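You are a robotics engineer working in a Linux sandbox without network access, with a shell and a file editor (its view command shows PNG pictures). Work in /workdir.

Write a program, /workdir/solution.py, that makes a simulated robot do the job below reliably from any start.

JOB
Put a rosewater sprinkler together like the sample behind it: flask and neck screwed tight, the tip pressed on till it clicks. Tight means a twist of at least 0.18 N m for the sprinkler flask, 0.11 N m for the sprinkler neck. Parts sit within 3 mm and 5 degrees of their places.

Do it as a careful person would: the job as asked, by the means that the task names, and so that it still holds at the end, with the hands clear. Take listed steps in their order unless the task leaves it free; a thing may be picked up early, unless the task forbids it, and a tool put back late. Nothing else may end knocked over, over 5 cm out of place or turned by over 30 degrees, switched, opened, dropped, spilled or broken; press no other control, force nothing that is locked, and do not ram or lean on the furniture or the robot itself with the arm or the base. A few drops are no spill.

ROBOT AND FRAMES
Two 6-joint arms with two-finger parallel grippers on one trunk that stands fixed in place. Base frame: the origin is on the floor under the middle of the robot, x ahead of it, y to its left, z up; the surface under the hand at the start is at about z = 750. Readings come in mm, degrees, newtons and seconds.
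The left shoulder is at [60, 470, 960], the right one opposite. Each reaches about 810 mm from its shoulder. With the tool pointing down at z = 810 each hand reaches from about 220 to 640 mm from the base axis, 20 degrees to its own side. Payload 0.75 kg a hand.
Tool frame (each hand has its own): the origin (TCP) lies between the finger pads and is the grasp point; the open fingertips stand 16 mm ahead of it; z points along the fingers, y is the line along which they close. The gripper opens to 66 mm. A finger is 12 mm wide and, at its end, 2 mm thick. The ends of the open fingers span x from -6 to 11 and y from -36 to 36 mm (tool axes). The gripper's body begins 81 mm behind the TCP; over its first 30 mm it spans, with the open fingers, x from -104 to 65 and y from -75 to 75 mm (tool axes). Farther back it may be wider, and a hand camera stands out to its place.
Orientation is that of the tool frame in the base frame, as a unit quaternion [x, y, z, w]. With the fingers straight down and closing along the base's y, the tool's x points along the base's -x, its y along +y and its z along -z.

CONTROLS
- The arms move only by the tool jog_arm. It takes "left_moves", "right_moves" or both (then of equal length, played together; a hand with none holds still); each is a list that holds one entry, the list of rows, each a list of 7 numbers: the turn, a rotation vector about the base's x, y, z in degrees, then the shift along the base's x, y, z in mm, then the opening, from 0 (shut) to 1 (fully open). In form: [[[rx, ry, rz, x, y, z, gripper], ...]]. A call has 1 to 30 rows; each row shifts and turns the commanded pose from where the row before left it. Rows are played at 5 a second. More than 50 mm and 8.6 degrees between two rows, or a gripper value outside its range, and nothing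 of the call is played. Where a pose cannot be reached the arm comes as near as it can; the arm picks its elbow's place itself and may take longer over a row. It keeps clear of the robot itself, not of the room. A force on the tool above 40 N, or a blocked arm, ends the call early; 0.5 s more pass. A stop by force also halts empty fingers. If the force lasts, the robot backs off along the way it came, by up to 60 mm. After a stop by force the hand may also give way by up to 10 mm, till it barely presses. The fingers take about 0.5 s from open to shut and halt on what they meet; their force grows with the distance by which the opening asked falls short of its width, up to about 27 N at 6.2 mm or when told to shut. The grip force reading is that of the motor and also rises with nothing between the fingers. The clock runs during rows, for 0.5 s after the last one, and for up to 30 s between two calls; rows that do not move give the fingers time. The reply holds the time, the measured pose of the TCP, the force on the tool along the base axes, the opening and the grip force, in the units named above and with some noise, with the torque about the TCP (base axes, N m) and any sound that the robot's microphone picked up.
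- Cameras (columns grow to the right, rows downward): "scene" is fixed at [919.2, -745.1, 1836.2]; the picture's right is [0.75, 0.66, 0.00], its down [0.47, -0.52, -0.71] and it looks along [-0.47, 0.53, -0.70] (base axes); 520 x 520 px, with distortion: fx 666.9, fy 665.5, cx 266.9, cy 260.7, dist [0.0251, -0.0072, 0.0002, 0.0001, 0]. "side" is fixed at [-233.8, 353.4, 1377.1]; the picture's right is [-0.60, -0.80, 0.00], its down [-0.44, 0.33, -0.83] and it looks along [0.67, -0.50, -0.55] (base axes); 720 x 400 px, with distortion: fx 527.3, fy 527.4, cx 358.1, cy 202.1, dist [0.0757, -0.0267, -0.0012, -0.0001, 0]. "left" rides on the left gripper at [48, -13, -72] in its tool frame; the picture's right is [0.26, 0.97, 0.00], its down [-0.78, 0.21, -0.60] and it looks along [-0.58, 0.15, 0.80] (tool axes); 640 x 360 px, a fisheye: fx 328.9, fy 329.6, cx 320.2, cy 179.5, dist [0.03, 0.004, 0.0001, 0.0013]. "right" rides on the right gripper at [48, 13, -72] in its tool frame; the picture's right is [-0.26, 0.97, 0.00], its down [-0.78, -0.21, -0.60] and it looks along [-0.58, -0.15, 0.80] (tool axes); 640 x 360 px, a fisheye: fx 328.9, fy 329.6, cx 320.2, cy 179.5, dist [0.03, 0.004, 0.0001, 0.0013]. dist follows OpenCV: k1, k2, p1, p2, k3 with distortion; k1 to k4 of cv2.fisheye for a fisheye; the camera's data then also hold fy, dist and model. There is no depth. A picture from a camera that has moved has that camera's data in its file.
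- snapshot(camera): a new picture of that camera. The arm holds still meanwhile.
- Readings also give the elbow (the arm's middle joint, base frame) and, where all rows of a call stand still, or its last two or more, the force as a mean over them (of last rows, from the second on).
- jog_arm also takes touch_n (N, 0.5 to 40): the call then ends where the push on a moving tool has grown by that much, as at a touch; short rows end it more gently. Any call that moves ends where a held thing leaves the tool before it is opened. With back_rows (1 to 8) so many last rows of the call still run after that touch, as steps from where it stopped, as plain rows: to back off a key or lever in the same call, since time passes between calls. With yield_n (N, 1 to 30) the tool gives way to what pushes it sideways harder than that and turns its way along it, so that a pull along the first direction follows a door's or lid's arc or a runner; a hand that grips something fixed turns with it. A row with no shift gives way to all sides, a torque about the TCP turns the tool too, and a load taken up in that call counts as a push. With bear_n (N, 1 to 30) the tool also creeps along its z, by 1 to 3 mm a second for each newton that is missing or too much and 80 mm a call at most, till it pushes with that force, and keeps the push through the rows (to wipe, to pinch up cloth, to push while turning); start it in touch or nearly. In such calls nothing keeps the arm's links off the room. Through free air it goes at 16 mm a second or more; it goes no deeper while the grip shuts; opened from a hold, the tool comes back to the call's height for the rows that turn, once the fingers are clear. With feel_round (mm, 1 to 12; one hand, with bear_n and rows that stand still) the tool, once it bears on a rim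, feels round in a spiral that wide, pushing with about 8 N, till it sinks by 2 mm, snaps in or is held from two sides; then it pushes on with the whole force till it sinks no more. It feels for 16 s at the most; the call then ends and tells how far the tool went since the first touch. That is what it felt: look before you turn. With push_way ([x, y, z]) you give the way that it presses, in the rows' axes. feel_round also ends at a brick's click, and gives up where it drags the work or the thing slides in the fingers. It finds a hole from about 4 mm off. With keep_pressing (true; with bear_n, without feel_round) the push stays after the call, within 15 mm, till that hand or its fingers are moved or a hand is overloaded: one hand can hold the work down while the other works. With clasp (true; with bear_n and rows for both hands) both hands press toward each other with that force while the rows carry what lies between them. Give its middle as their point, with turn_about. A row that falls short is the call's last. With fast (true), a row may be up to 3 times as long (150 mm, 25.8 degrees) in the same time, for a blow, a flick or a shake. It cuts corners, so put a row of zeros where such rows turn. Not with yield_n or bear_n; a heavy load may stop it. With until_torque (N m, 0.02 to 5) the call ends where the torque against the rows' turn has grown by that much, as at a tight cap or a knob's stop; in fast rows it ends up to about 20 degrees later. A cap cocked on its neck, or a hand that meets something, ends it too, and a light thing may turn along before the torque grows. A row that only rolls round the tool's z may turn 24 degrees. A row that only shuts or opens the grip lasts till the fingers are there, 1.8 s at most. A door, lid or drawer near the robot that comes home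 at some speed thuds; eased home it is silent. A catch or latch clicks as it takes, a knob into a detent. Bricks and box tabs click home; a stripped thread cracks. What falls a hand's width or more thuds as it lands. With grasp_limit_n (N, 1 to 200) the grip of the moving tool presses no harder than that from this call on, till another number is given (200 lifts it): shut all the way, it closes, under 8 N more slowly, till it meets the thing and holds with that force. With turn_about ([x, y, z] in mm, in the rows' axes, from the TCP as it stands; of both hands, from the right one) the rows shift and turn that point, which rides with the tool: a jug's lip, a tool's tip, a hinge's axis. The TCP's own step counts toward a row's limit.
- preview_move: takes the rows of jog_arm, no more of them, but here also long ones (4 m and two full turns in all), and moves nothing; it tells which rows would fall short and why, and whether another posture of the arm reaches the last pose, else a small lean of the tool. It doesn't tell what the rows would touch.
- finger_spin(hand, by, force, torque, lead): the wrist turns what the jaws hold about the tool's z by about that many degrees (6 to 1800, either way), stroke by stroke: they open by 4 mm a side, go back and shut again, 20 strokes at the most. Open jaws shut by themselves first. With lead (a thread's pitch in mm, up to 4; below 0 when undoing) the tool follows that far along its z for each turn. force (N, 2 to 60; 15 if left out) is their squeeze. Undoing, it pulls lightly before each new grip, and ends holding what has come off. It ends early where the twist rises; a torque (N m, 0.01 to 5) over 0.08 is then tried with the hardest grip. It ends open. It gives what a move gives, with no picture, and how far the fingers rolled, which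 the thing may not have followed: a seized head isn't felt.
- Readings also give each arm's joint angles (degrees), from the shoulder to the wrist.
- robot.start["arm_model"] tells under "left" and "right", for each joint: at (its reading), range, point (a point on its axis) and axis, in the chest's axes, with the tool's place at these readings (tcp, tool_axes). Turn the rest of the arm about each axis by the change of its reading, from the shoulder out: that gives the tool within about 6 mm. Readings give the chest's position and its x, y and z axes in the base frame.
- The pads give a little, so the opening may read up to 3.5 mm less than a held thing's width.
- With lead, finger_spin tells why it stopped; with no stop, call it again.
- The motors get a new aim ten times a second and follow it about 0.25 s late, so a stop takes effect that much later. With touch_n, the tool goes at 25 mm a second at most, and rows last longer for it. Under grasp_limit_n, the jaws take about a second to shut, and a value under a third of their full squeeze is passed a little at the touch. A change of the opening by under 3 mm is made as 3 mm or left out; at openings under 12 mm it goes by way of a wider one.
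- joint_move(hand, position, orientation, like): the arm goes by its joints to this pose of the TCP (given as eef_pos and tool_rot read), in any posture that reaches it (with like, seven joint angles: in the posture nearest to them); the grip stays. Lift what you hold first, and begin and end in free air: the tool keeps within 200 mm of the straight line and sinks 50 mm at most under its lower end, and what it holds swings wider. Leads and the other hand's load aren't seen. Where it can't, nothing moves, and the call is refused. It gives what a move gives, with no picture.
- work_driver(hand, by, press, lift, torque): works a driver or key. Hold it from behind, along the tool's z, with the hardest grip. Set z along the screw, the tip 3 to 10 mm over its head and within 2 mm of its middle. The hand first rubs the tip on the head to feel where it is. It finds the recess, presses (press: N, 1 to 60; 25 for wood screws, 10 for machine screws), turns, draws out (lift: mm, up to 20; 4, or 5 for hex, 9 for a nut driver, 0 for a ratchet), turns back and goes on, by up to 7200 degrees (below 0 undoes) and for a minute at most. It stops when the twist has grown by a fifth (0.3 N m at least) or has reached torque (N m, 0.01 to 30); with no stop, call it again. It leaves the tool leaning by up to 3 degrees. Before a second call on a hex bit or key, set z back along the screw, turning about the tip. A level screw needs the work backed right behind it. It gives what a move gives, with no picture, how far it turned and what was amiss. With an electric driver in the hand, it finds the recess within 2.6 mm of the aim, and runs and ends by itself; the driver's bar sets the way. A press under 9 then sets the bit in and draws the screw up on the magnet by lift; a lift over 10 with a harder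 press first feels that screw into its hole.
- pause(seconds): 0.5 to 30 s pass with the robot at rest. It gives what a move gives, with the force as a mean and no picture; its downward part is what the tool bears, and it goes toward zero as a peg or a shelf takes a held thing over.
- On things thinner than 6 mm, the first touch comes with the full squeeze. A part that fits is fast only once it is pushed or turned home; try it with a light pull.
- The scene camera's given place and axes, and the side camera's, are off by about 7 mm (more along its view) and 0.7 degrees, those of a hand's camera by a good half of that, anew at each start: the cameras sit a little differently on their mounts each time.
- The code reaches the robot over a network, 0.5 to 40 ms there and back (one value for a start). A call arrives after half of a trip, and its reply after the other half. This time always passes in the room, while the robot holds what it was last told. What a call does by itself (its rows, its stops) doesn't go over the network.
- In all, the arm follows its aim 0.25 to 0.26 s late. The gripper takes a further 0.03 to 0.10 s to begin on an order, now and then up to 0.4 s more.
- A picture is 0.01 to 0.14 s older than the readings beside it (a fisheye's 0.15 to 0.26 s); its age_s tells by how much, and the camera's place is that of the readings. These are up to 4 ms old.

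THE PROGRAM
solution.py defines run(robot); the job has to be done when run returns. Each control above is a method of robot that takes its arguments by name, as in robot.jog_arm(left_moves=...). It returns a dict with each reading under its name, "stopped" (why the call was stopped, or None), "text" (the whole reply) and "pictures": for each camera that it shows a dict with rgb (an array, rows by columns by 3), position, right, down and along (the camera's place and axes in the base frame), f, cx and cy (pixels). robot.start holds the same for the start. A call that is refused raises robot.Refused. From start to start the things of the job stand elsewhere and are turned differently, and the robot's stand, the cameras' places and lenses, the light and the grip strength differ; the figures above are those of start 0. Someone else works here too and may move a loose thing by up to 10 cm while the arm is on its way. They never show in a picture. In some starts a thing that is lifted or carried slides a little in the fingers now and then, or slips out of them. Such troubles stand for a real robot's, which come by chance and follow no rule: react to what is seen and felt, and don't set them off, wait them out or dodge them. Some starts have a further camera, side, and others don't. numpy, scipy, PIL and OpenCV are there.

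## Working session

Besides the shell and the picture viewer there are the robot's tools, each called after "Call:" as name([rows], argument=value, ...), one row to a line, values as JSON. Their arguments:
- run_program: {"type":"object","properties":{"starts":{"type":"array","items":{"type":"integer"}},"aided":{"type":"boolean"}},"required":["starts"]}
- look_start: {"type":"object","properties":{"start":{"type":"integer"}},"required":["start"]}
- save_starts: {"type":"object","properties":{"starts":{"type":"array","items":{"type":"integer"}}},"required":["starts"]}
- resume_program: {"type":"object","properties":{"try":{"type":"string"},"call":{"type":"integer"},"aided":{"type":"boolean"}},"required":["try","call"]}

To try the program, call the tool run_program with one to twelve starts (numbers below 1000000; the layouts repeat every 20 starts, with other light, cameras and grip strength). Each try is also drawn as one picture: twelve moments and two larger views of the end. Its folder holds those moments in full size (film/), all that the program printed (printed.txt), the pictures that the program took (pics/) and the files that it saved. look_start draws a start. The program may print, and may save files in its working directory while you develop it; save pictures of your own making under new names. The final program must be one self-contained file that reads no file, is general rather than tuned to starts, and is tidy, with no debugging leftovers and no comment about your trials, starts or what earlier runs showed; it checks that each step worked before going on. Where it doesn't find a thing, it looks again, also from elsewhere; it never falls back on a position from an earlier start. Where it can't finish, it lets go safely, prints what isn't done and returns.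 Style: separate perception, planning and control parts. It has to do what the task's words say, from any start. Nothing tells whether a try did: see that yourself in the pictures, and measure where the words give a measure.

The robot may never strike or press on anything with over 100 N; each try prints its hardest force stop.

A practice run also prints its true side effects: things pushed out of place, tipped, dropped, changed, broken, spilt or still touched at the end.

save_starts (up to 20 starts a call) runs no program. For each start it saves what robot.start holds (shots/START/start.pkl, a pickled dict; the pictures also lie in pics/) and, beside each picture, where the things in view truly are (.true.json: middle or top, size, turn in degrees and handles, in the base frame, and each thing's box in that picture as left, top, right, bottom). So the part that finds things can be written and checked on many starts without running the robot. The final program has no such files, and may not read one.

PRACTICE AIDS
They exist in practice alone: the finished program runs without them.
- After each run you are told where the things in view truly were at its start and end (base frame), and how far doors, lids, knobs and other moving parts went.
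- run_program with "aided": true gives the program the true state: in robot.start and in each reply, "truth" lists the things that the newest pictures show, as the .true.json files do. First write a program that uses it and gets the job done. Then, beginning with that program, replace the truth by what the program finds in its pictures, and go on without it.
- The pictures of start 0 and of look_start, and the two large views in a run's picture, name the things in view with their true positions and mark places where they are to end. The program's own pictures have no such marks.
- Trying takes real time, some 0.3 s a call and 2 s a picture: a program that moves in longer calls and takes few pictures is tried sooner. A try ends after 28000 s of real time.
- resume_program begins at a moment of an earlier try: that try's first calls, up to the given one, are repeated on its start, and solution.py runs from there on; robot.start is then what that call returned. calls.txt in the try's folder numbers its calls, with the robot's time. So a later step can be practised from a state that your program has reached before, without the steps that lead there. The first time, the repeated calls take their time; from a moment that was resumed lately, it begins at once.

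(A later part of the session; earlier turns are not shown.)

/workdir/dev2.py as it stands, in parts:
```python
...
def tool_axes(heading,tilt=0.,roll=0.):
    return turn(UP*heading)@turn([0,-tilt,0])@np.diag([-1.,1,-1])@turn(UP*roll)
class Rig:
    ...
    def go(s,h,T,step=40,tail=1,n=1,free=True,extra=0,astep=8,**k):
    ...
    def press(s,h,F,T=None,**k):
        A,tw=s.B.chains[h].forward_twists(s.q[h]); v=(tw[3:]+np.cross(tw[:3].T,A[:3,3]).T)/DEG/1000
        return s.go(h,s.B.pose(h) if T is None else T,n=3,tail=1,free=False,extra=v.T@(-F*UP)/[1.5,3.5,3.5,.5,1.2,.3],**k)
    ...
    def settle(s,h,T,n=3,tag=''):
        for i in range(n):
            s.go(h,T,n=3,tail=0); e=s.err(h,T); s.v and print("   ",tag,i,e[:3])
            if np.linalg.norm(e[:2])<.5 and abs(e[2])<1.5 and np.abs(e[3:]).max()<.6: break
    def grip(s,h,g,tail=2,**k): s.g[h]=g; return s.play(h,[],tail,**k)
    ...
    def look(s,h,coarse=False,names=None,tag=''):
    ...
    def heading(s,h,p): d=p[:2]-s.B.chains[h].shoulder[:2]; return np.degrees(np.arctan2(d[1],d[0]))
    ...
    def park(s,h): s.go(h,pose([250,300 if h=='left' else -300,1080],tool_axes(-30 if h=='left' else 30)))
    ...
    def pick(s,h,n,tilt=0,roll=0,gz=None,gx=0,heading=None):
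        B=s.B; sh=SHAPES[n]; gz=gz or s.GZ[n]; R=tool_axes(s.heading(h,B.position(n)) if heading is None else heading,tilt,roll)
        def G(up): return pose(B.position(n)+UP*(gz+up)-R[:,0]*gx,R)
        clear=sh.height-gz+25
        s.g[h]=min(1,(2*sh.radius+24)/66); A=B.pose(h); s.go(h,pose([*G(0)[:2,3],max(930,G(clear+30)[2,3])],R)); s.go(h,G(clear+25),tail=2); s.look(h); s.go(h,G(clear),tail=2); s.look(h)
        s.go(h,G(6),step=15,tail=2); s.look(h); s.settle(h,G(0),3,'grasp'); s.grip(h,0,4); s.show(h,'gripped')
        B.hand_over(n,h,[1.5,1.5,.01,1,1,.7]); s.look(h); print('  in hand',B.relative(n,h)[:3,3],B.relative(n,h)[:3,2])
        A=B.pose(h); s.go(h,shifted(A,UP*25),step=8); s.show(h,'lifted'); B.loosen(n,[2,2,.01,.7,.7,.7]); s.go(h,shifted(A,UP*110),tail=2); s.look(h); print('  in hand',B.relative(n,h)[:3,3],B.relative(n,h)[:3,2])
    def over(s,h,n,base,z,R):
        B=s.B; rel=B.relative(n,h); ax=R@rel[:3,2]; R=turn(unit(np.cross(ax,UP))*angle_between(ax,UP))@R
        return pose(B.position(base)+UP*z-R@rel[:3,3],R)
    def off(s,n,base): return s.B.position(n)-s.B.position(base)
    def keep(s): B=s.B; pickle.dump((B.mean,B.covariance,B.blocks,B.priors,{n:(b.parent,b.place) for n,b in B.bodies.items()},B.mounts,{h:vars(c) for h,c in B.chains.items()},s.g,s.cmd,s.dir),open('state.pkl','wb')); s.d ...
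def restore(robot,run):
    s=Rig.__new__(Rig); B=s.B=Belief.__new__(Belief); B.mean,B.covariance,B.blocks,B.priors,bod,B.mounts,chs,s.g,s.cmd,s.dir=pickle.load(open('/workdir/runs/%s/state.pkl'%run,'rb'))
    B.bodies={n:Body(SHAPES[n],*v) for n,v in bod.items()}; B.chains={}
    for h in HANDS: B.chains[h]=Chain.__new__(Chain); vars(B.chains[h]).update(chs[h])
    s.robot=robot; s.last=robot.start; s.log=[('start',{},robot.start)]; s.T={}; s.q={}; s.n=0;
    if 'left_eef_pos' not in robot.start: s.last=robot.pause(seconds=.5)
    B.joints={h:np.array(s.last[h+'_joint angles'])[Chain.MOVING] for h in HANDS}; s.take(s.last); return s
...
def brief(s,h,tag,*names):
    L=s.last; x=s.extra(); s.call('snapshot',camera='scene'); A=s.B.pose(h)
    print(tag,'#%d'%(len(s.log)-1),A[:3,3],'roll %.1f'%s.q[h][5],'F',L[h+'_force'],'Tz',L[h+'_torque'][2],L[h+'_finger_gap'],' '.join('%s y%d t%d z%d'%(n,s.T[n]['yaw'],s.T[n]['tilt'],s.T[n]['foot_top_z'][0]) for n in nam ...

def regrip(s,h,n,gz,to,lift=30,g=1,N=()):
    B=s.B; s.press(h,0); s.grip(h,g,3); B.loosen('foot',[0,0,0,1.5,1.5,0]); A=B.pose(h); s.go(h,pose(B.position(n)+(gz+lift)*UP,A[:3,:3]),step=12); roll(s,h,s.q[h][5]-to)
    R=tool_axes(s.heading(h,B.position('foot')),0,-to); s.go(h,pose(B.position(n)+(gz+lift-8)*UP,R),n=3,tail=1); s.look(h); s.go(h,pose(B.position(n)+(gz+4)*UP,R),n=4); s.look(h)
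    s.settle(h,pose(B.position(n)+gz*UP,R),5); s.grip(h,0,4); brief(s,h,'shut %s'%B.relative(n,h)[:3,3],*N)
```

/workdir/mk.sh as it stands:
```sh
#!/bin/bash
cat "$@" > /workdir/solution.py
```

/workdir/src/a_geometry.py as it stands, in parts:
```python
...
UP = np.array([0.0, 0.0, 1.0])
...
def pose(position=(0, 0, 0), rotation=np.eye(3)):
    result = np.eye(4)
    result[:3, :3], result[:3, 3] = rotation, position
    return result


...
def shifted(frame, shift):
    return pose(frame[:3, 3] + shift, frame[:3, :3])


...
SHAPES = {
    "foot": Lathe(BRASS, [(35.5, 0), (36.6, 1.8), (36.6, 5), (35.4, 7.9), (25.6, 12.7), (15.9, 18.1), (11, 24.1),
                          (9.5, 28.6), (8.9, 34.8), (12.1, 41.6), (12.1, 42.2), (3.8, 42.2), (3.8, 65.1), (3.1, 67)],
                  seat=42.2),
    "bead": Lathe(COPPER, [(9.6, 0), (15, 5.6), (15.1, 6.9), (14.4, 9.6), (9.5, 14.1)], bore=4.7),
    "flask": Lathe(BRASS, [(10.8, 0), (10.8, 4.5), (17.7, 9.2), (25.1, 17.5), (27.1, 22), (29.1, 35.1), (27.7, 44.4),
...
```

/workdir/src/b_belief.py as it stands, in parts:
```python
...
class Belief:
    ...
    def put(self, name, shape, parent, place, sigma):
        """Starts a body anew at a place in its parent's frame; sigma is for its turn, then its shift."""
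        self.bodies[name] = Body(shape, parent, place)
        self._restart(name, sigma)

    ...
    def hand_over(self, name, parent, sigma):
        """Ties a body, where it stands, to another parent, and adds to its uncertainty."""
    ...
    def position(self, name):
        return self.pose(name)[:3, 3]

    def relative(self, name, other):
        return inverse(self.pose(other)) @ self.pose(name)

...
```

```bash
cd /workdir && tail -1 runs/017_start0/calls.txt; cat >> dev2.py <<'E'
def lower(s,h,n,base,R,z0,z1,N=(),dz=3):
    for z in np.arange(z0-dz,z1-.1,-dz):
        s.go(h,s.over(h,n,base,z,R),n=3,tail=0); print('   ',z,s.off(n,base),s.last[h+'_force'])
E
cat > e8.py <<'E'
def run(robot):
    s=restore(robot,'017_start0'); B=s.B; h='left'; N=('flask','foot')
    try:
        B.put('foot',SHAPES['foot'],None,pose([*B.position(h)[:2],750]),[.02,.02,.01,2,2,.1]); s.dir[h]=np.array([0,-1.4,-.5,0,0,0]); regrip(s,h,'flask',42,0,N=N)
        B.hand_over('foot',h,[.5,.5,.01,.5,.5,.5]); s.go(h,shifted(B.pose(h),25*UP),step=8); s.look(h); brief(s,h,'lifted',*N)
        site=np.array([335,10,750.]); R=tool_axes(s.heading(h,site)); B.put('site',SHAPES['tip'],None,pose(site-100*UP),[.01]*6)
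        s.go(h,s.over(h,'foot','site',120,R),step=15); s.look(h); s.go(h,s.over(h,'foot','site',105,R),n=4); s.go(h,s.over(h,'foot','site',97,R),n=6,free=False); brief(s,h,'down',*N); B.hand_over('foot',None,[.01,.01,.01,1,1,.01]); B.put('foot',SHAPES['foot'],None,pose([*B.position('foot')[:2],750]),[.02,.02,.01,2,2,.1]); del B.bodies['site']; B.priors.pop('site')
        s.press(h,0); s.grip(h,1,3); s.go(h,shifted(B.pose(h),40*UP),step=12); s.look(h); s.go(h,shifted(B.pose(h),60*UP)); brief(s,h,'left',*N)
        s.pick(h,'collar'); R=tool_axes(s.heading(h,B.position('foot')))
        s.go(h,shifted(B.pose(h),60*UP)); s.go(h,s.over(h,'collar','flask',130,R),tail=2); s.look(h); s.go(h,s.over(h,'collar','flask',104,R),tail=2); s.look(h,tag='c'); s.settle(h,s.over(h,'collar','flask',97,R),4); lower(s,h,'collar','flask',R,97,76)
        s.grip(h,.9,3); B.put('collar',SHAPES['collar'],'flask',pose([0,0,72.5]),[.3,.3,.01,.5,.5,.2]); s.go(h,shifted(B.pose(h),40*UP),step=12); s.look(h,tag='c'); s.park(h); brief(s,h,'collar','collar',*N)
        h='right'; s.pick(h,'neck',gz=94); R=tool_axes(s.heading(h,B.position('foot')))
        s.go(h,shifted(B.pose(h),60*UP)); s.go(h,s.over(h,'neck','flask',130,R),tail=2); s.look(h); s.go(h,s.over(h,'neck','flask',104,R),tail=2); s.look(h,tag='n'); s.settle(h,s.over(h,'neck','flask',97,R),4);  s.look(h,tag='n'); brief(s,h,'neck','neck',*N); print(s.T['neck']['centre'],s.T['flask']['centre'],s.off('neck','flask'),B.relative('neck',h)[:3,2:].T)
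    finally: s.keep()
E
./mk.sh src/a_geometry.py src/b_belief.py devtruth.py dev2.py e8.py
```

```text
240 222.1 s snapshot
```

Call:
resume_program(try="017_start0", call=240, aided=true)

```text
start 0: the program crashed; ended at 305 s after 79 calls; force stops 0; side effects: sp neck is still touched; picture: runs/018_start0/film.png
truly, at the start (base frame, mm): sprinkler foot middle [413.0, 57.0, 783.0], turned 80.0 degrees; copper bead middle [344.0, -173.0, 777.0], turned 89.0 degrees; green petal collar middle [376.0, 181.0, 775.0], turned 82.0 degrees; sprinkler flask middle [388.0, 270.0, 808.0], turned 82.0 degrees; sprinkler neck middle [343.0, -233.0, 811.0], turned 89.0 degrees; pierced sprinkler tip middle [344.0, -113.0, 776.0], turned 89.0 degrees; long peg board middle [344.0, -173.0, 764.0], turned -91.0 degrees; sample sign middle [511.0, 54.0, 769.0], turned -65.0 degrees; water jug middle [400.0, -400.0, 855.0], turned -70.0 degrees; small peg board middle [382.0, 226.0, 764.0], turned -98.0 degrees; sample sprinkler middle [674.0, 107.0, 879.0], turned 65.0 degrees
truly, at the end (base frame, mm): sprinkler foot middle [339.0, 9.0, 783.0], turned 1.0 degrees; copper bead middle [338.0, 9.0, 799.0], turned 122.0 degrees; green petal collar middle [339.0, 8.0, 883.0], turned 66.0 degrees; sprinkler flask middle [339.0, 9.0, 852.0], turned -42.0 degrees; sprinkler neck middle [344.0, -231.0, 980.0], turned 90.0 degrees; pierced sprinkler tip middle [344.0, -113.0, 776.0], turned 89.0 degrees; water jug middle [400.0, -400.0, 855.0], turned -70.0 degrees; long peg board middle [343.0, -173.0, 764.0], turned -91.0 degrees; small peg board middle [380.0, 228.0, 764.0], turned -97.0 degrees; sample sign middle [511.0, 54.0, 769.0],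 turned -65.0 degrees
1.33] roll 2.8 F [-0.5, 0.5, -3.8] Tz 0.04 66.1 flask y-42 t0 z806 foot y1 t0 z750 
gripped left #40 pos [373.27 182.2  780.36] roll 2.9 F [-3.3, 3.3, 1.3] T [0.01, -0.07, -0.03] gap 37.7 27.1 stop None
  in hand [ 0.01  0.17 10.26] [ 0.01  0.01 -1.  ]
lifted left #42 pos [373.63 180.62 804.49] roll 2.4 F [0.3, 0.4, -6.3] T [-0.08, -0.21, -0.03] gap 37.7 27.1 stop None
  in hand [0.16 0.17 9.96] [ 0.01  0.   -1.  ]
  look 12 left c coll:0.19 flas:0.31 long:0.60 foot:0.57 fing:0.56
    94.0 [ 0.01 -0.5  93.95] [7.3, -11.8, 0.1]
    91.0 [-0.36  0.1  90.28] [5.5, -8.6, -1.1]
    88.0 [-0.22  0.79 88.49] [5.2, -8.9, -0.4]
    85.0 [-0.41  0.03 83.7 ] [1.1, -2.4, 2.1]
    82.0 [ 0.08  0.91 81.23] [-5.9, 9.2, -1.6]
    79.0 [ 0.84  0.28 79.24] [0.8, -1.4, 0.5]
    76.0 [-0.15 -0.13 75.15] [-0.4, 2.4, 0.3]
  look 13 left c coll:0.29 flas:0.34 long:0.60 tip:0.51 foot:0.54 fing:0.58
collar #65 [ 245.4   301.79 1075.75] roll 14.7 F [3.4, -3.5, 2.5] Tz -0.04 59.7 collar y66 t0 z878 flask y-42 t0 z806 foot y1 t0 z750 
gripped right #74 pos [ 338.36 -234.42  855.5 ] roll 3.7 F [-0.1, -1.1, 5.0] T [-0.11, 0.11, -0.04] gap 14.5 27.6 stop None
  in hand [-0.71  1.83 93.3 ] [ 0.   -0.02 -1.  ]
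lifted right #76 pos [ 338.64 -234.37  881.18] roll 3.7 F [1.7, 0.8, -5.4] T [0.12, -0.19, 0.03] gap 14.5 26.5 stop None
  in hand [-1.76  2.25 93.31] [ 0.02 -0.03 -1.  ]
Traceback (most recent call last):
  File "solution.py", line 790, in run
    s.go(h,shifted(B.pose(h),60*UP)); s.go(h,s.over(h,'neck','flask',130,R),tail=2); s.look(h); s.go(h,s.over(h,'neck','flask',104,R),tail=2); s.look(h,tag='n'); s.settle(h,s.over(h,'neck','flask',97,R),4);  s.look(h,tag='n'); brief(s,h,'neck','neck',*N); print(s.T['neck']['centre'],s.T['flask']['centre'],s.off('neck','flask'),B.relative('neck',h)[:3,2:].T)
                                      ~~~~^^^^^^^^^^^^^^^^^^^^^^^^^^^^^^^^^^^^^^^^^
  File "solution.py", line 685, in go
    ch=s.B.chains[h]; q=s.qfor(h,T); assert q is not None,('unreachable',h,T)
                                            ^^^^^^^^^^^^^
AssertionError: ('unreachable', 'right', array([[  -0.5 ,   -0.87,    0.01,  336.96],
       [  -0.87,    0.5 ,   -0.03,    8.47],
       [   0.02,   -0.03,   -1.  , 1029.62],
       [   0.  ,    0.  ,    0.  ,    1.  ]]))
```

```bash
cd /workdir && head -n -19 runs/018_start0/printed.txt | cut -c1-200;  tail -1 runs/018_start0/calls.txt; ls runs/018_start0/o*
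```

```text
shut [-0.45 -0.68 43.07] #15 [399.11  68.52 849.39] roll 3.2 F [7.3, -7.2, -0.1] Tz -0.03 56.5 flask y-33 t0 z806 foot y10 t0 z750 
lifted #18 [396.92  70.83 859.24] roll 3.2 F [1.1, -1.6, -13.5] Tz -0.05 56.5 flask y-33 t1 z816 foot y10 t1 z760 
down #23 [336.4    9.03 849.51] roll 3.1 F [3.0, -3.1, 1.1] Tz -0.06 56.3 flask y-42 t0 z806 foot y1 t0 z750 
left #29 [341.47   1.87 961.33] roll 2.8 F [-0.5, 0.5, -3.8] Tz 0.04 66.1 flask y-42 t0 z806 foot y1 t0 z750 
gripped left #40 pos [373.27 182.2  780.36] roll 2.9 F [-3.3, 3.3, 1.3] T [0.01, -0.07, -0.03] gap 37.7 27.1 stop None
  in hand [ 0.01  0.17 10.26] [ 0.01  0.01 -1.  ]
lifted left #42 pos [373.63 180.62 804.49] roll 2.4 F [0.3, 0.4, -6.3] T [-0.08, -0.21, -0.03] gap 37.7 27.1 stop None
  in hand [0.16 0.17 9.96] [ 0.01  0.   -1.  ]
  look 12 left c coll:0.19 flas:0.31 long:0.60 foot:0.57 fing:0.56
    94.0 [ 0.01 -0.5  93.95] [7.3, -11.8, 0.1]
    91.0 [-0.36  0.1  90.28] [5.5, -8.6, -1.1]
    88.0 [-0.22  0.79 88.49] [5.2, -8.9, -0.4]
    85.0 [-0.41  0.03 83.7 ] [1.1, -2.4, 2.1]
    82.0 [ 0.08  0.91 81.23] [-5.9, 9.2, -1.6]
    79.0 [ 0.84  0.28 79.24] [0.8, -1.4, 0.5]
    76.0 [-0.15 -0.13 75.15] [-0.4, 2.4, 0.3]
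  look 13 left c coll:0.29 flas:0.34 long:0.60 tip:0.51 foot:0.54 fing:0.58
collar #65 [ 245.4   301.79 1075.75] roll 14.7 F [3.4, -3.5, 2.5] Tz -0.04 59.7 collar y66 t0 z878 flask y-42 t0 z806 foot y1 t0 z750 
319 305.0 s jog_arm
runs/018_start0/o01.png
runs/018_start0/o02.png
runs/018_start0/o03.png
runs/018_start0/o04.png
runs/018_start0/o05.png
runs/018_start0/o06.png
runs/018_start0/o07.png
runs/018_start0/o08.png
runs/018_start0/o09.png
runs/018_start0/o10.png
runs/018_start0/o11.png
runs/018_start0/o12.png
runs/018_start0/o13.png
runs/018_start0/o14.png
runs/018_start0/o15.png
runs/018_start0/o16.png
runs/018_start0/o17.png
runs/018_start0/o18.png
```

```bash
cd /workdir; ls; ls runs; cat mk.sh; wc -l src/*.py *.py; cat src/a_geometry.py
```

```text
an1.py
an2.py
armfit.py
bundle.py
cam.py
col.py
dev2.py
devlib.py
devtruth.py
e1.py
e2.py
e3.py
e4.py
e5.py
e6.py
e7.py
e8.py
fingerfit.py
fit004.pkl
fitset.py
fm_left.npy
fm_right.npy
kin.py
lg.py
mk.sh
off.py
ov.py
pics
prof.pkl
rect.py
runs
shapes.py
shots
solution.py
src
start0
t1.py
t2.py
tools.py
v
002_start0
003_start0
004_start0
005_start0
005_start2
005_start3
005_start5
006_start0
007_start0
008_start0
009_start0
010_start0
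011_start0
012_start0
013_start0
014_start0
015_start0
016_start0
017_start0
018_start0
#!/bin/bash
cat "$@" > /workdir/solution.py
   314 src/a_geometry.py
   312 src/b_belief.py
    16 an1.py
    30 an2.py
    26 armfit.py
    85 bundle.py
    25 cam.py
    15 col.py
   124 dev2.py
    32 devlib.py
    27 devtruth.py
    20 e1.py
    11 e2.py
    36 e3.py
    22 e4.py
    13 e5.py
    11 e6.py
    10 e7.py
    14 e8.py
    52 fingerfit.py
    17 fitset.py
    24 kin.py
     8 lg.py
   108 off.py
     2 ov.py
    14 rect.py
    62 shapes.py
   791 solution.py
    23 t1.py
    10 t2.py
    24 tools.py
  2278 total
"""Puts a rosewater sprinkler together: foot, bead, flask, collar, neck, tip.

Lengths are in mm, angles in degrees, poses are 4 x 4 matrices in the base frame.
"""
import cv2
import numpy as np
from scipy.spatial.transform import Rotation

HANDS = ("left", "right")
TABLE_Z = 750.0
OPENING = 66.0
UP = np.array([0.0, 0.0, 1.0])
DEG = np.pi / 180


# ======================================================================== geometry

def turn(vector):
    """Rotation matrix of a rotation vector in degrees."""
    return cv2.Rodrigues(np.asarray(vector, float) * DEG)[0]


def turn_vector(rotation):
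    return Rotation.from_matrix(rotation).as_rotvec() / DEG


def pose(position=(0, 0, 0), rotation=np.eye(3)):
    result = np.eye(4)
    result[:3, :3], result[:3, 3] = rotation, position
    return result


def inverse(frame):
    return pose(-frame[:3, 3] @ frame[:3, :3], frame[:3, :3].T)


def outward(frame, points):
    """Points given in a frame, in the axes that the frame itself is given in."""
    return np.asarray(points, float) @ frame[:3, :3].T + frame[:3, 3]


def inward(frame, points):
    return (np.asarray(points, float) - frame[:3, 3]) @ frame[:3, :3]


def shifted(frame, shift):
    return pose(frame[:3, 3] + shift, frame[:3, :3])


def unit(vectors):
    return vectors / (np.linalg.norm(vectors, axis=-1, keepdims=True) + 1e-12)


def angle_between(a, b):
    return np.arctan2(np.linalg.norm(np.cross(a, b)), np.dot(a, b)) / DEG


def ramp(values, low, high):
    return np.clip((values - low) / (high - low), 0, 1)


class Lens:
    """A pinhole camera with distortion, or a fisheye."""

    def __init__(self, data):
        self.focal = np.array([data["f"], data.get("fy", data["f"])], float)
        self.centre = np.array([data["cx"], data["cy"]], float)
        self.k = np.array(data.get("dist", [0] * 5), float)
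        self.fisheye = data.get("model") == "fisheye"
        self.size = np.array(data["rgb"].shape[1::-1])

    def project(self, points):
        k = self.k
        if self.fisheye:
            radius = np.hypot(points[..., 0], points[..., 1]) + 1e-12
            angle = np.arctan2(radius, points[..., 2])
            a2 = angle * angle
            scale = angle * (1 + a2 * (k[0] + a2 * (k[1] + a2 * (k[2] + a2 * k[3])))) / radius
            return points[..., :2] * scale[..., None] * self.focal + self.centre
        depth = np.maximum(points[..., 2], 1e-6)
        x, y = points[..., 0] / depth, points[..., 1] / depth
        r2 = np.minimum(x * x + y * y, 2.0)
        scale = 1 + r2 * (k[0] + r2 * (k[1] + r2 * k[4]))
        plane = np.stack([x * scale + 2 * k[2] * x * y + k[3] * (r2 + 2 * x * x),
                          y * scale + k[2] * (r2 + 2 * y * y) + 2 * k[3] * x * y], -1)
        return plane * self.focal + self.centre

    def covers(self, pixels, margin=5):
        return ((pixels > margin) & (pixels < self.size - 1 - margin)).all(-1)


class Chain:
    """Kinematics of one arm. Twists are columns: the turn, then the shift of the origin."""
    MOVING = [0, 1, 3, 4, 5, 6]

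    def __init__(self, start, hand):
        model = start["arm_model"][hand]
        chest = pose(start["chest position"], np.array(start["chest axes"], float).T)
        self.zero = np.array(model["at"], float)[self.MOVING]
        self.limits = np.array(model["range"], float)[self.MOVING]
        self.points = outward(chest, np.array(model["point"])[self.MOVING])
        self.axes = unit(np.array(model["axis"], float)[self.MOVING] @ chest[:3, :3].T)
        tool_axes = Rotation.from_matrix(np.array(model["tool_axes"], float).T).as_matrix()
        self.tool = chest @ pose(model["tcp"], tool_axes)
        self.shoulder = self.points[1]

    def links(self, joints):
        """How far each link has moved from the model's posture."""
        frames, frame = [], np.eye(4)
        for point, axis, angle in zip(self.points, self.axes, joints - self.zero):
            rotation = turn(axis * angle)
            frame = frame @ pose(point - rotation @ point, rotation)
            frames.append(frame)
        return np.array(frames)

    def forward(self, joints):
        return self.links(joints)[-1] @ self.tool

    def forward_twists(self, joints):
        frames = self.links(joints)
        axes = np.einsum("nij,nj->ni", frames[:, :3, :3], self.axes) * DEG
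        points = np.einsum("nij,nj->ni", frames[:, :3, :3], self.points) + frames[:, :3, 3]
        return frames[-1] @ self.tool, np.vstack([axes.T, np.cross(points, axes).T])

    def solve(self, goal, seed):
        """Joint angles near the seed that give the pose, or None."""
        joints = np.array(seed, float)
        for _ in range(40):
            tool, twists = self.forward_twists(joints)
            error = np.r_[turn_vector(goal[:3, :3] @ tool[:3, :3].T), goal[:3, 3] - tool[:3, 3]]
            if np.abs(error).max() < 1e-3:
                return joints
            rates = np.vstack([twists[:3] / DEG, twists[3:] + np.cross(twists[:3].T, tool[:3, 3]).T])
            step = np.linalg.solve(rates.T @ rates + 1e-4 * np.eye(6), rates.T @ error)
            joints += step * min(1.0, 20 / np.abs(step).max())
        return None


# ======================================================================== shapes

FELT, WOOD, BRASS, COPPER, RUBBER = range(5)
LIMB, CREASE = 0, 1


class Edges:
    """Sampled edges: points, tangents, directions out of the material, kind, material, weight."""

    def __init__(self):
        self.pieces = []

    def add(self, points, tangents, normals, kind, material, weight=1.0):
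        count = len(points)
        self.pieces.append((points, np.broadcast_to(tangents, (count, 3)), np.broadcast_to(normals, (count, 3)),
                            np.broadcast_to(kind, count), np.full(count, material), np.full(count, weight)))

    def arrays(self):
        return [np.concatenate(column) for column in zip(*self.pieces)]


class Lathe:
    """A solid of revolution; its profile (radius, height) runs from the bottom to the top."""

    def __init__(self, material, profile, seat=None, bore=None):
        self.material, self.bore = material, bore
        self.profile = np.array(profile, float)
        self.radius, self.height = self.profile.max(0)
        self.seat = seat or self.height

    def radius_at(self, height):
        return float(np.interp(height, self.profile[:, 1], self.profile[:, 0]))

    def edges(self, eye, step):
        corners = np.vstack([[0, 0], self.profile, [0, self.height]])
        spans = np.diff(corners, axis=0)
        lengths = np.linalg.norm(spans, axis=1)
        faces = np.c_[spans[:, 1], -spans[:, 0]] / lengths[:, None]
        bearing = np.arctan2(eye[1], eye[0])
        swing = faces[:, 0] * (np.hypot(eye[0], eye[1]) + 1e-6)
        level = faces[:, 1] * (eye[2] - corners[:-1, 1]) - faces[:, 0] * corners[:-1, 0]
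        edges = Edges()
        for i in np.flatnonzero(np.abs(level) < np.abs(swing)):
            count = max(1, round(lengths[i] / step))
            along = corners[i] + ((np.arange(count) + 0.5) / count)[:, None] * spans[i]
            for side in (1, -1):
                angle = bearing + side * np.arccos(-level[i] / swing[i])
                plane = np.array([[np.cos(angle), np.sin(angle), 0], UP])
                edges.add(along @ plane, spans[i] @ plane / lengths[i], faces[i] @ plane, LIMB, self.material)
        for i in range(1, len(corners) - 1):
            bend = np.arctan2(spans[i - 1, 0] * spans[i, 1] - spans[i - 1, 1] * spans[i, 0], spans[i - 1] @ spans[i])
            if bend <= 0:
                continue
            radial, tangent = self._circle(corners[i, 0], step, bearing)
            facing = radial[:, 0] * np.cos(bearing) + radial[:, 1] * np.sin(bearing)
            below, above = (swing[j] * facing + level[j] > 0 for j in (i - 1, i))
            crease = below & above
            keep = (below != above) | (crease & (bend > 1.0))
            normal = np.where(crease[:, None], [1.0, 0.0], faces[i - 1] + faces[i])
            edges.add((corners[i, 0] * radial + corners[i, 1] * UP)[keep], tangent[keep],
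                      (normal[:, :1] * radial + normal[:, 1:] * UP)[keep], crease[keep].astype(int), self.material)
        if self.bore and eye[2] > self.height:
            radial, tangent = self._circle(self.bore, step, bearing)
            edges.add(self.bore * radial + self.height * UP, tangent, -radial, CREASE, self.material)
        return edges.arrays()

    @staticmethod
    def _circle(radius, step, start):
        count = max(8, int(2 * np.pi * radius / step))
        angles = start + (np.arange(count) + 0.5) / count * 2 * np.pi
        cos, sin, zero = np.cos(angles), np.sin(angles), np.zeros(count)
        return np.c_[cos, sin, zero], np.c_[-sin, cos, zero]

    def hides(self, eye, points, grow):
        """Which of the points lie behind this solid, grown by so much, as seen from the eye."""
        rays = eye - points
        reach = np.linalg.norm(rays, axis=1, keepdims=True)
        rays = rays / reach
        rising = np.diff(self.profile[:, 1]) > 0.05
        (r0, z0), (r1, z1) = self.profile[:-1][rising].T, self.profile[1:][rising].T
        dz = np.where(np.abs(rays[:, 2:]) < 1e-6, 1e-6, rays[:, 2:])
        enter, leave = (z0 + 0.02 - points[:, 2:]) / dz, (z1 - 0.02 - points[:, 2:]) / dz
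        near, far = np.maximum(np.minimum(enter, leave), 0.6), np.minimum(np.maximum(enter, leave), reach)
        slope = (r1 - r0) / (z1 - z0)
        radius, growth = r0 + grow + slope * (points[:, 2:] - z0), slope * dz
        a = (rays[:, :2] ** 2).sum(1, keepdims=True) - growth ** 2
        b = (points[:, :2] * rays[:, :2]).sum(1, keepdims=True) - radius * growth
        c = (points[:, :2] ** 2).sum(1, keepdims=True) - radius ** 2
        deepest = np.clip(-b / np.maximum(a, 1e-9), near, far)
        inside = np.min([a * t * t + 2 * b * t + c for t in (near, far, deepest)], axis=0) < 0
        return ((near < far) & inside).any(1)


class Board:
    """A wooden tray lined with felt; pegs maps each part to its place along the tray and its height."""
    height, rim, felt_z = 10.5, 5.64, 11.4

    def __init__(self, length, pegs):
        self.half, self.pegs = np.array([length / 2, 44.9]), pegs
        self.radius = np.linalg.norm(self.half)

    def edges(self, eye, step):
        corners = np.array([[1, -1], [1, 1], [-1, 1], [-1, -1], [1, -1.0]])
        edges = Edges()
        for a, b in zip(corners[:-1], corners[1:]):
            normal = (a + b) / 2
            facing = eye[:2] @ normal > self.half @ np.abs(normal)
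            lines = [(self.half - self.rim, self.felt_z, LIMB, FELT, 1.0),
                     (self.half, self.height, CREASE if facing else LIMB, WOOD, 1.0)]
            if facing:
                lines.append((self.half, 0.0, LIMB, WOOD, 0.3))
            for half, height, kind, material, weight in lines:
                count = max(3, int(np.linalg.norm((b - a) * half) / step / 2))
                along = (np.arange(count) + 0.5) / count * 0.94 + 0.03
                edges.add(np.c_[(a + along[:, None] * (b - a)) * half, np.full(count, height)],
                          np.r_[(b - a) / 2, 0], np.r_[normal, 0], kind, material, weight)
        return edges.arrays()

    def hides(self, eye, points, grow):
        rays = eye - points
        rays = np.where(np.abs(rays) < 1e-9, 1e-9, rays)
        low = (np.r_[0.3 - self.half, 0] - points) / rays
        high = (np.r_[self.half - 0.3, self.height - 0.3] - points) / rays
        return np.maximum(np.minimum(low, high).max(1), 0) < np.minimum(np.maximum(low, high).min(1), 1)


class Fingers:
    """The edges of both fingers that their hand's camera sees against the room."""
    CORNERS = np.array([[-1.14, 0.02, 15.38], [8.65, 0.56, 16.86], [-22.86, 6.09, -45.0], [15.82, 17.56, -20.0]])
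    LINES = ((0, 1, 0.15, 0.85), (0, 2, 0.04, 1.0), (1, 3, 0.04, 1.0))
    SMALLEST_GAP = 33.0

    def __init__(self, gap):
        self.gap = gap

    def edges(self, eye, step):
        edges = Edges()
        for side in (1, -1):
            corners = (self.CORNERS + [0, self.gap / 2, 0]) * [1, side, 1]
            for a, b, first, last in self.LINES:
                span = corners[b] - corners[a]
                along = np.linspace(first, last, max(2, int(np.linalg.norm(span) / step / 1.5)))
                normal = unit(np.cross(span, corners[a] - eye))
                normal *= np.sign(normal @ (corners[a] - corners.mean(0)))
                edges.add(corners[a] + along[:, None] * span, unit(span), normal, LIMB, RUBBER)
        return edges.arrays()

    def hides(self, eye, points):
        rays, hidden = unit(points - eye), np.zeros(len(points), bool)
        for side in (1, -1):
            corners = (self.CORNERS + [0, self.gap / 2, 0]) * [1, side, 1]
            behind = np.maximum(points[:, 1] * side, eye[1] * side) > self.gap / 2
            for a, b, _, _ in self.LINES:
                normal = unit(np.cross(corners[b] - corners[a], corners[a] - eye))
                behind &= rays @ normal * np.sign(normal @ (corners[a] - corners.mean(0))) < 0.012
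            hidden |= behind
        return hidden


SHAPES = {
    "foot": Lathe(BRASS, [(35.5, 0), (36.6, 1.8), (36.6, 5), (35.4, 7.9), (25.6, 12.7), (15.9, 18.1), (11, 24.1),
                          (9.5, 28.6), (8.9, 34.8), (12.1, 41.6), (12.1, 42.2), (3.8, 42.2), (3.8, 65.1), (3.1, 67)],
                  seat=42.2),
    "bead": Lathe(COPPER, [(9.6, 0), (15, 5.6), (15.1, 6.9), (14.4, 9.6), (9.5, 14.1)], bore=4.7),
    "flask": Lathe(BRASS, [(10.8, 0), (10.8, 4.5), (17.7, 9.2), (25.1, 17.5), (27.1, 22), (29.1, 35.1), (27.7, 44.4),
                           (24.9, 52.5), (16.2, 62.8), (11.7, 67.3), (12.9, 72.5), (4.6, 72.5), (4.6, 90), (4.1, 92)],
                   seat=72.5),
    "collar": Lathe(FELT, [(11.1, 0), (19.1, 3.3), (20.3, 5.7), (20.1, 7.9), (11.4, 11)], bore=5.7),
    "neck": Lathe(BRASS, [(11.2, 0), (12.1, 5.9), (10.8, 14.1), (7.8, 21.6), (7.4, 40.1), (5.9, 82.5), (8, 87),
                          (8, 90), (4, 90), (4, 97.6), (3.1, 99.1)], seat=90.0),
    "tip": Lathe(BRASS, [(8.1, 0), (8.1, 4.2), (13, 11.2), (14.1, 16.7), (12.9, 22.6), (7.9, 26.8), (3.3, 28)]),
    "small board": Board(170.0, {"collar": (-45, 20), "flask": (45, 12)}),
    "long board": Board(180.0, {"neck": (-60, 12), "bead": (0, 20), "tip": (60, 12)}),
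}
BOARDS = ("small board", "long board")
ORDER = ("foot", "bead", "flask", "collar", "neck", "tip")
```

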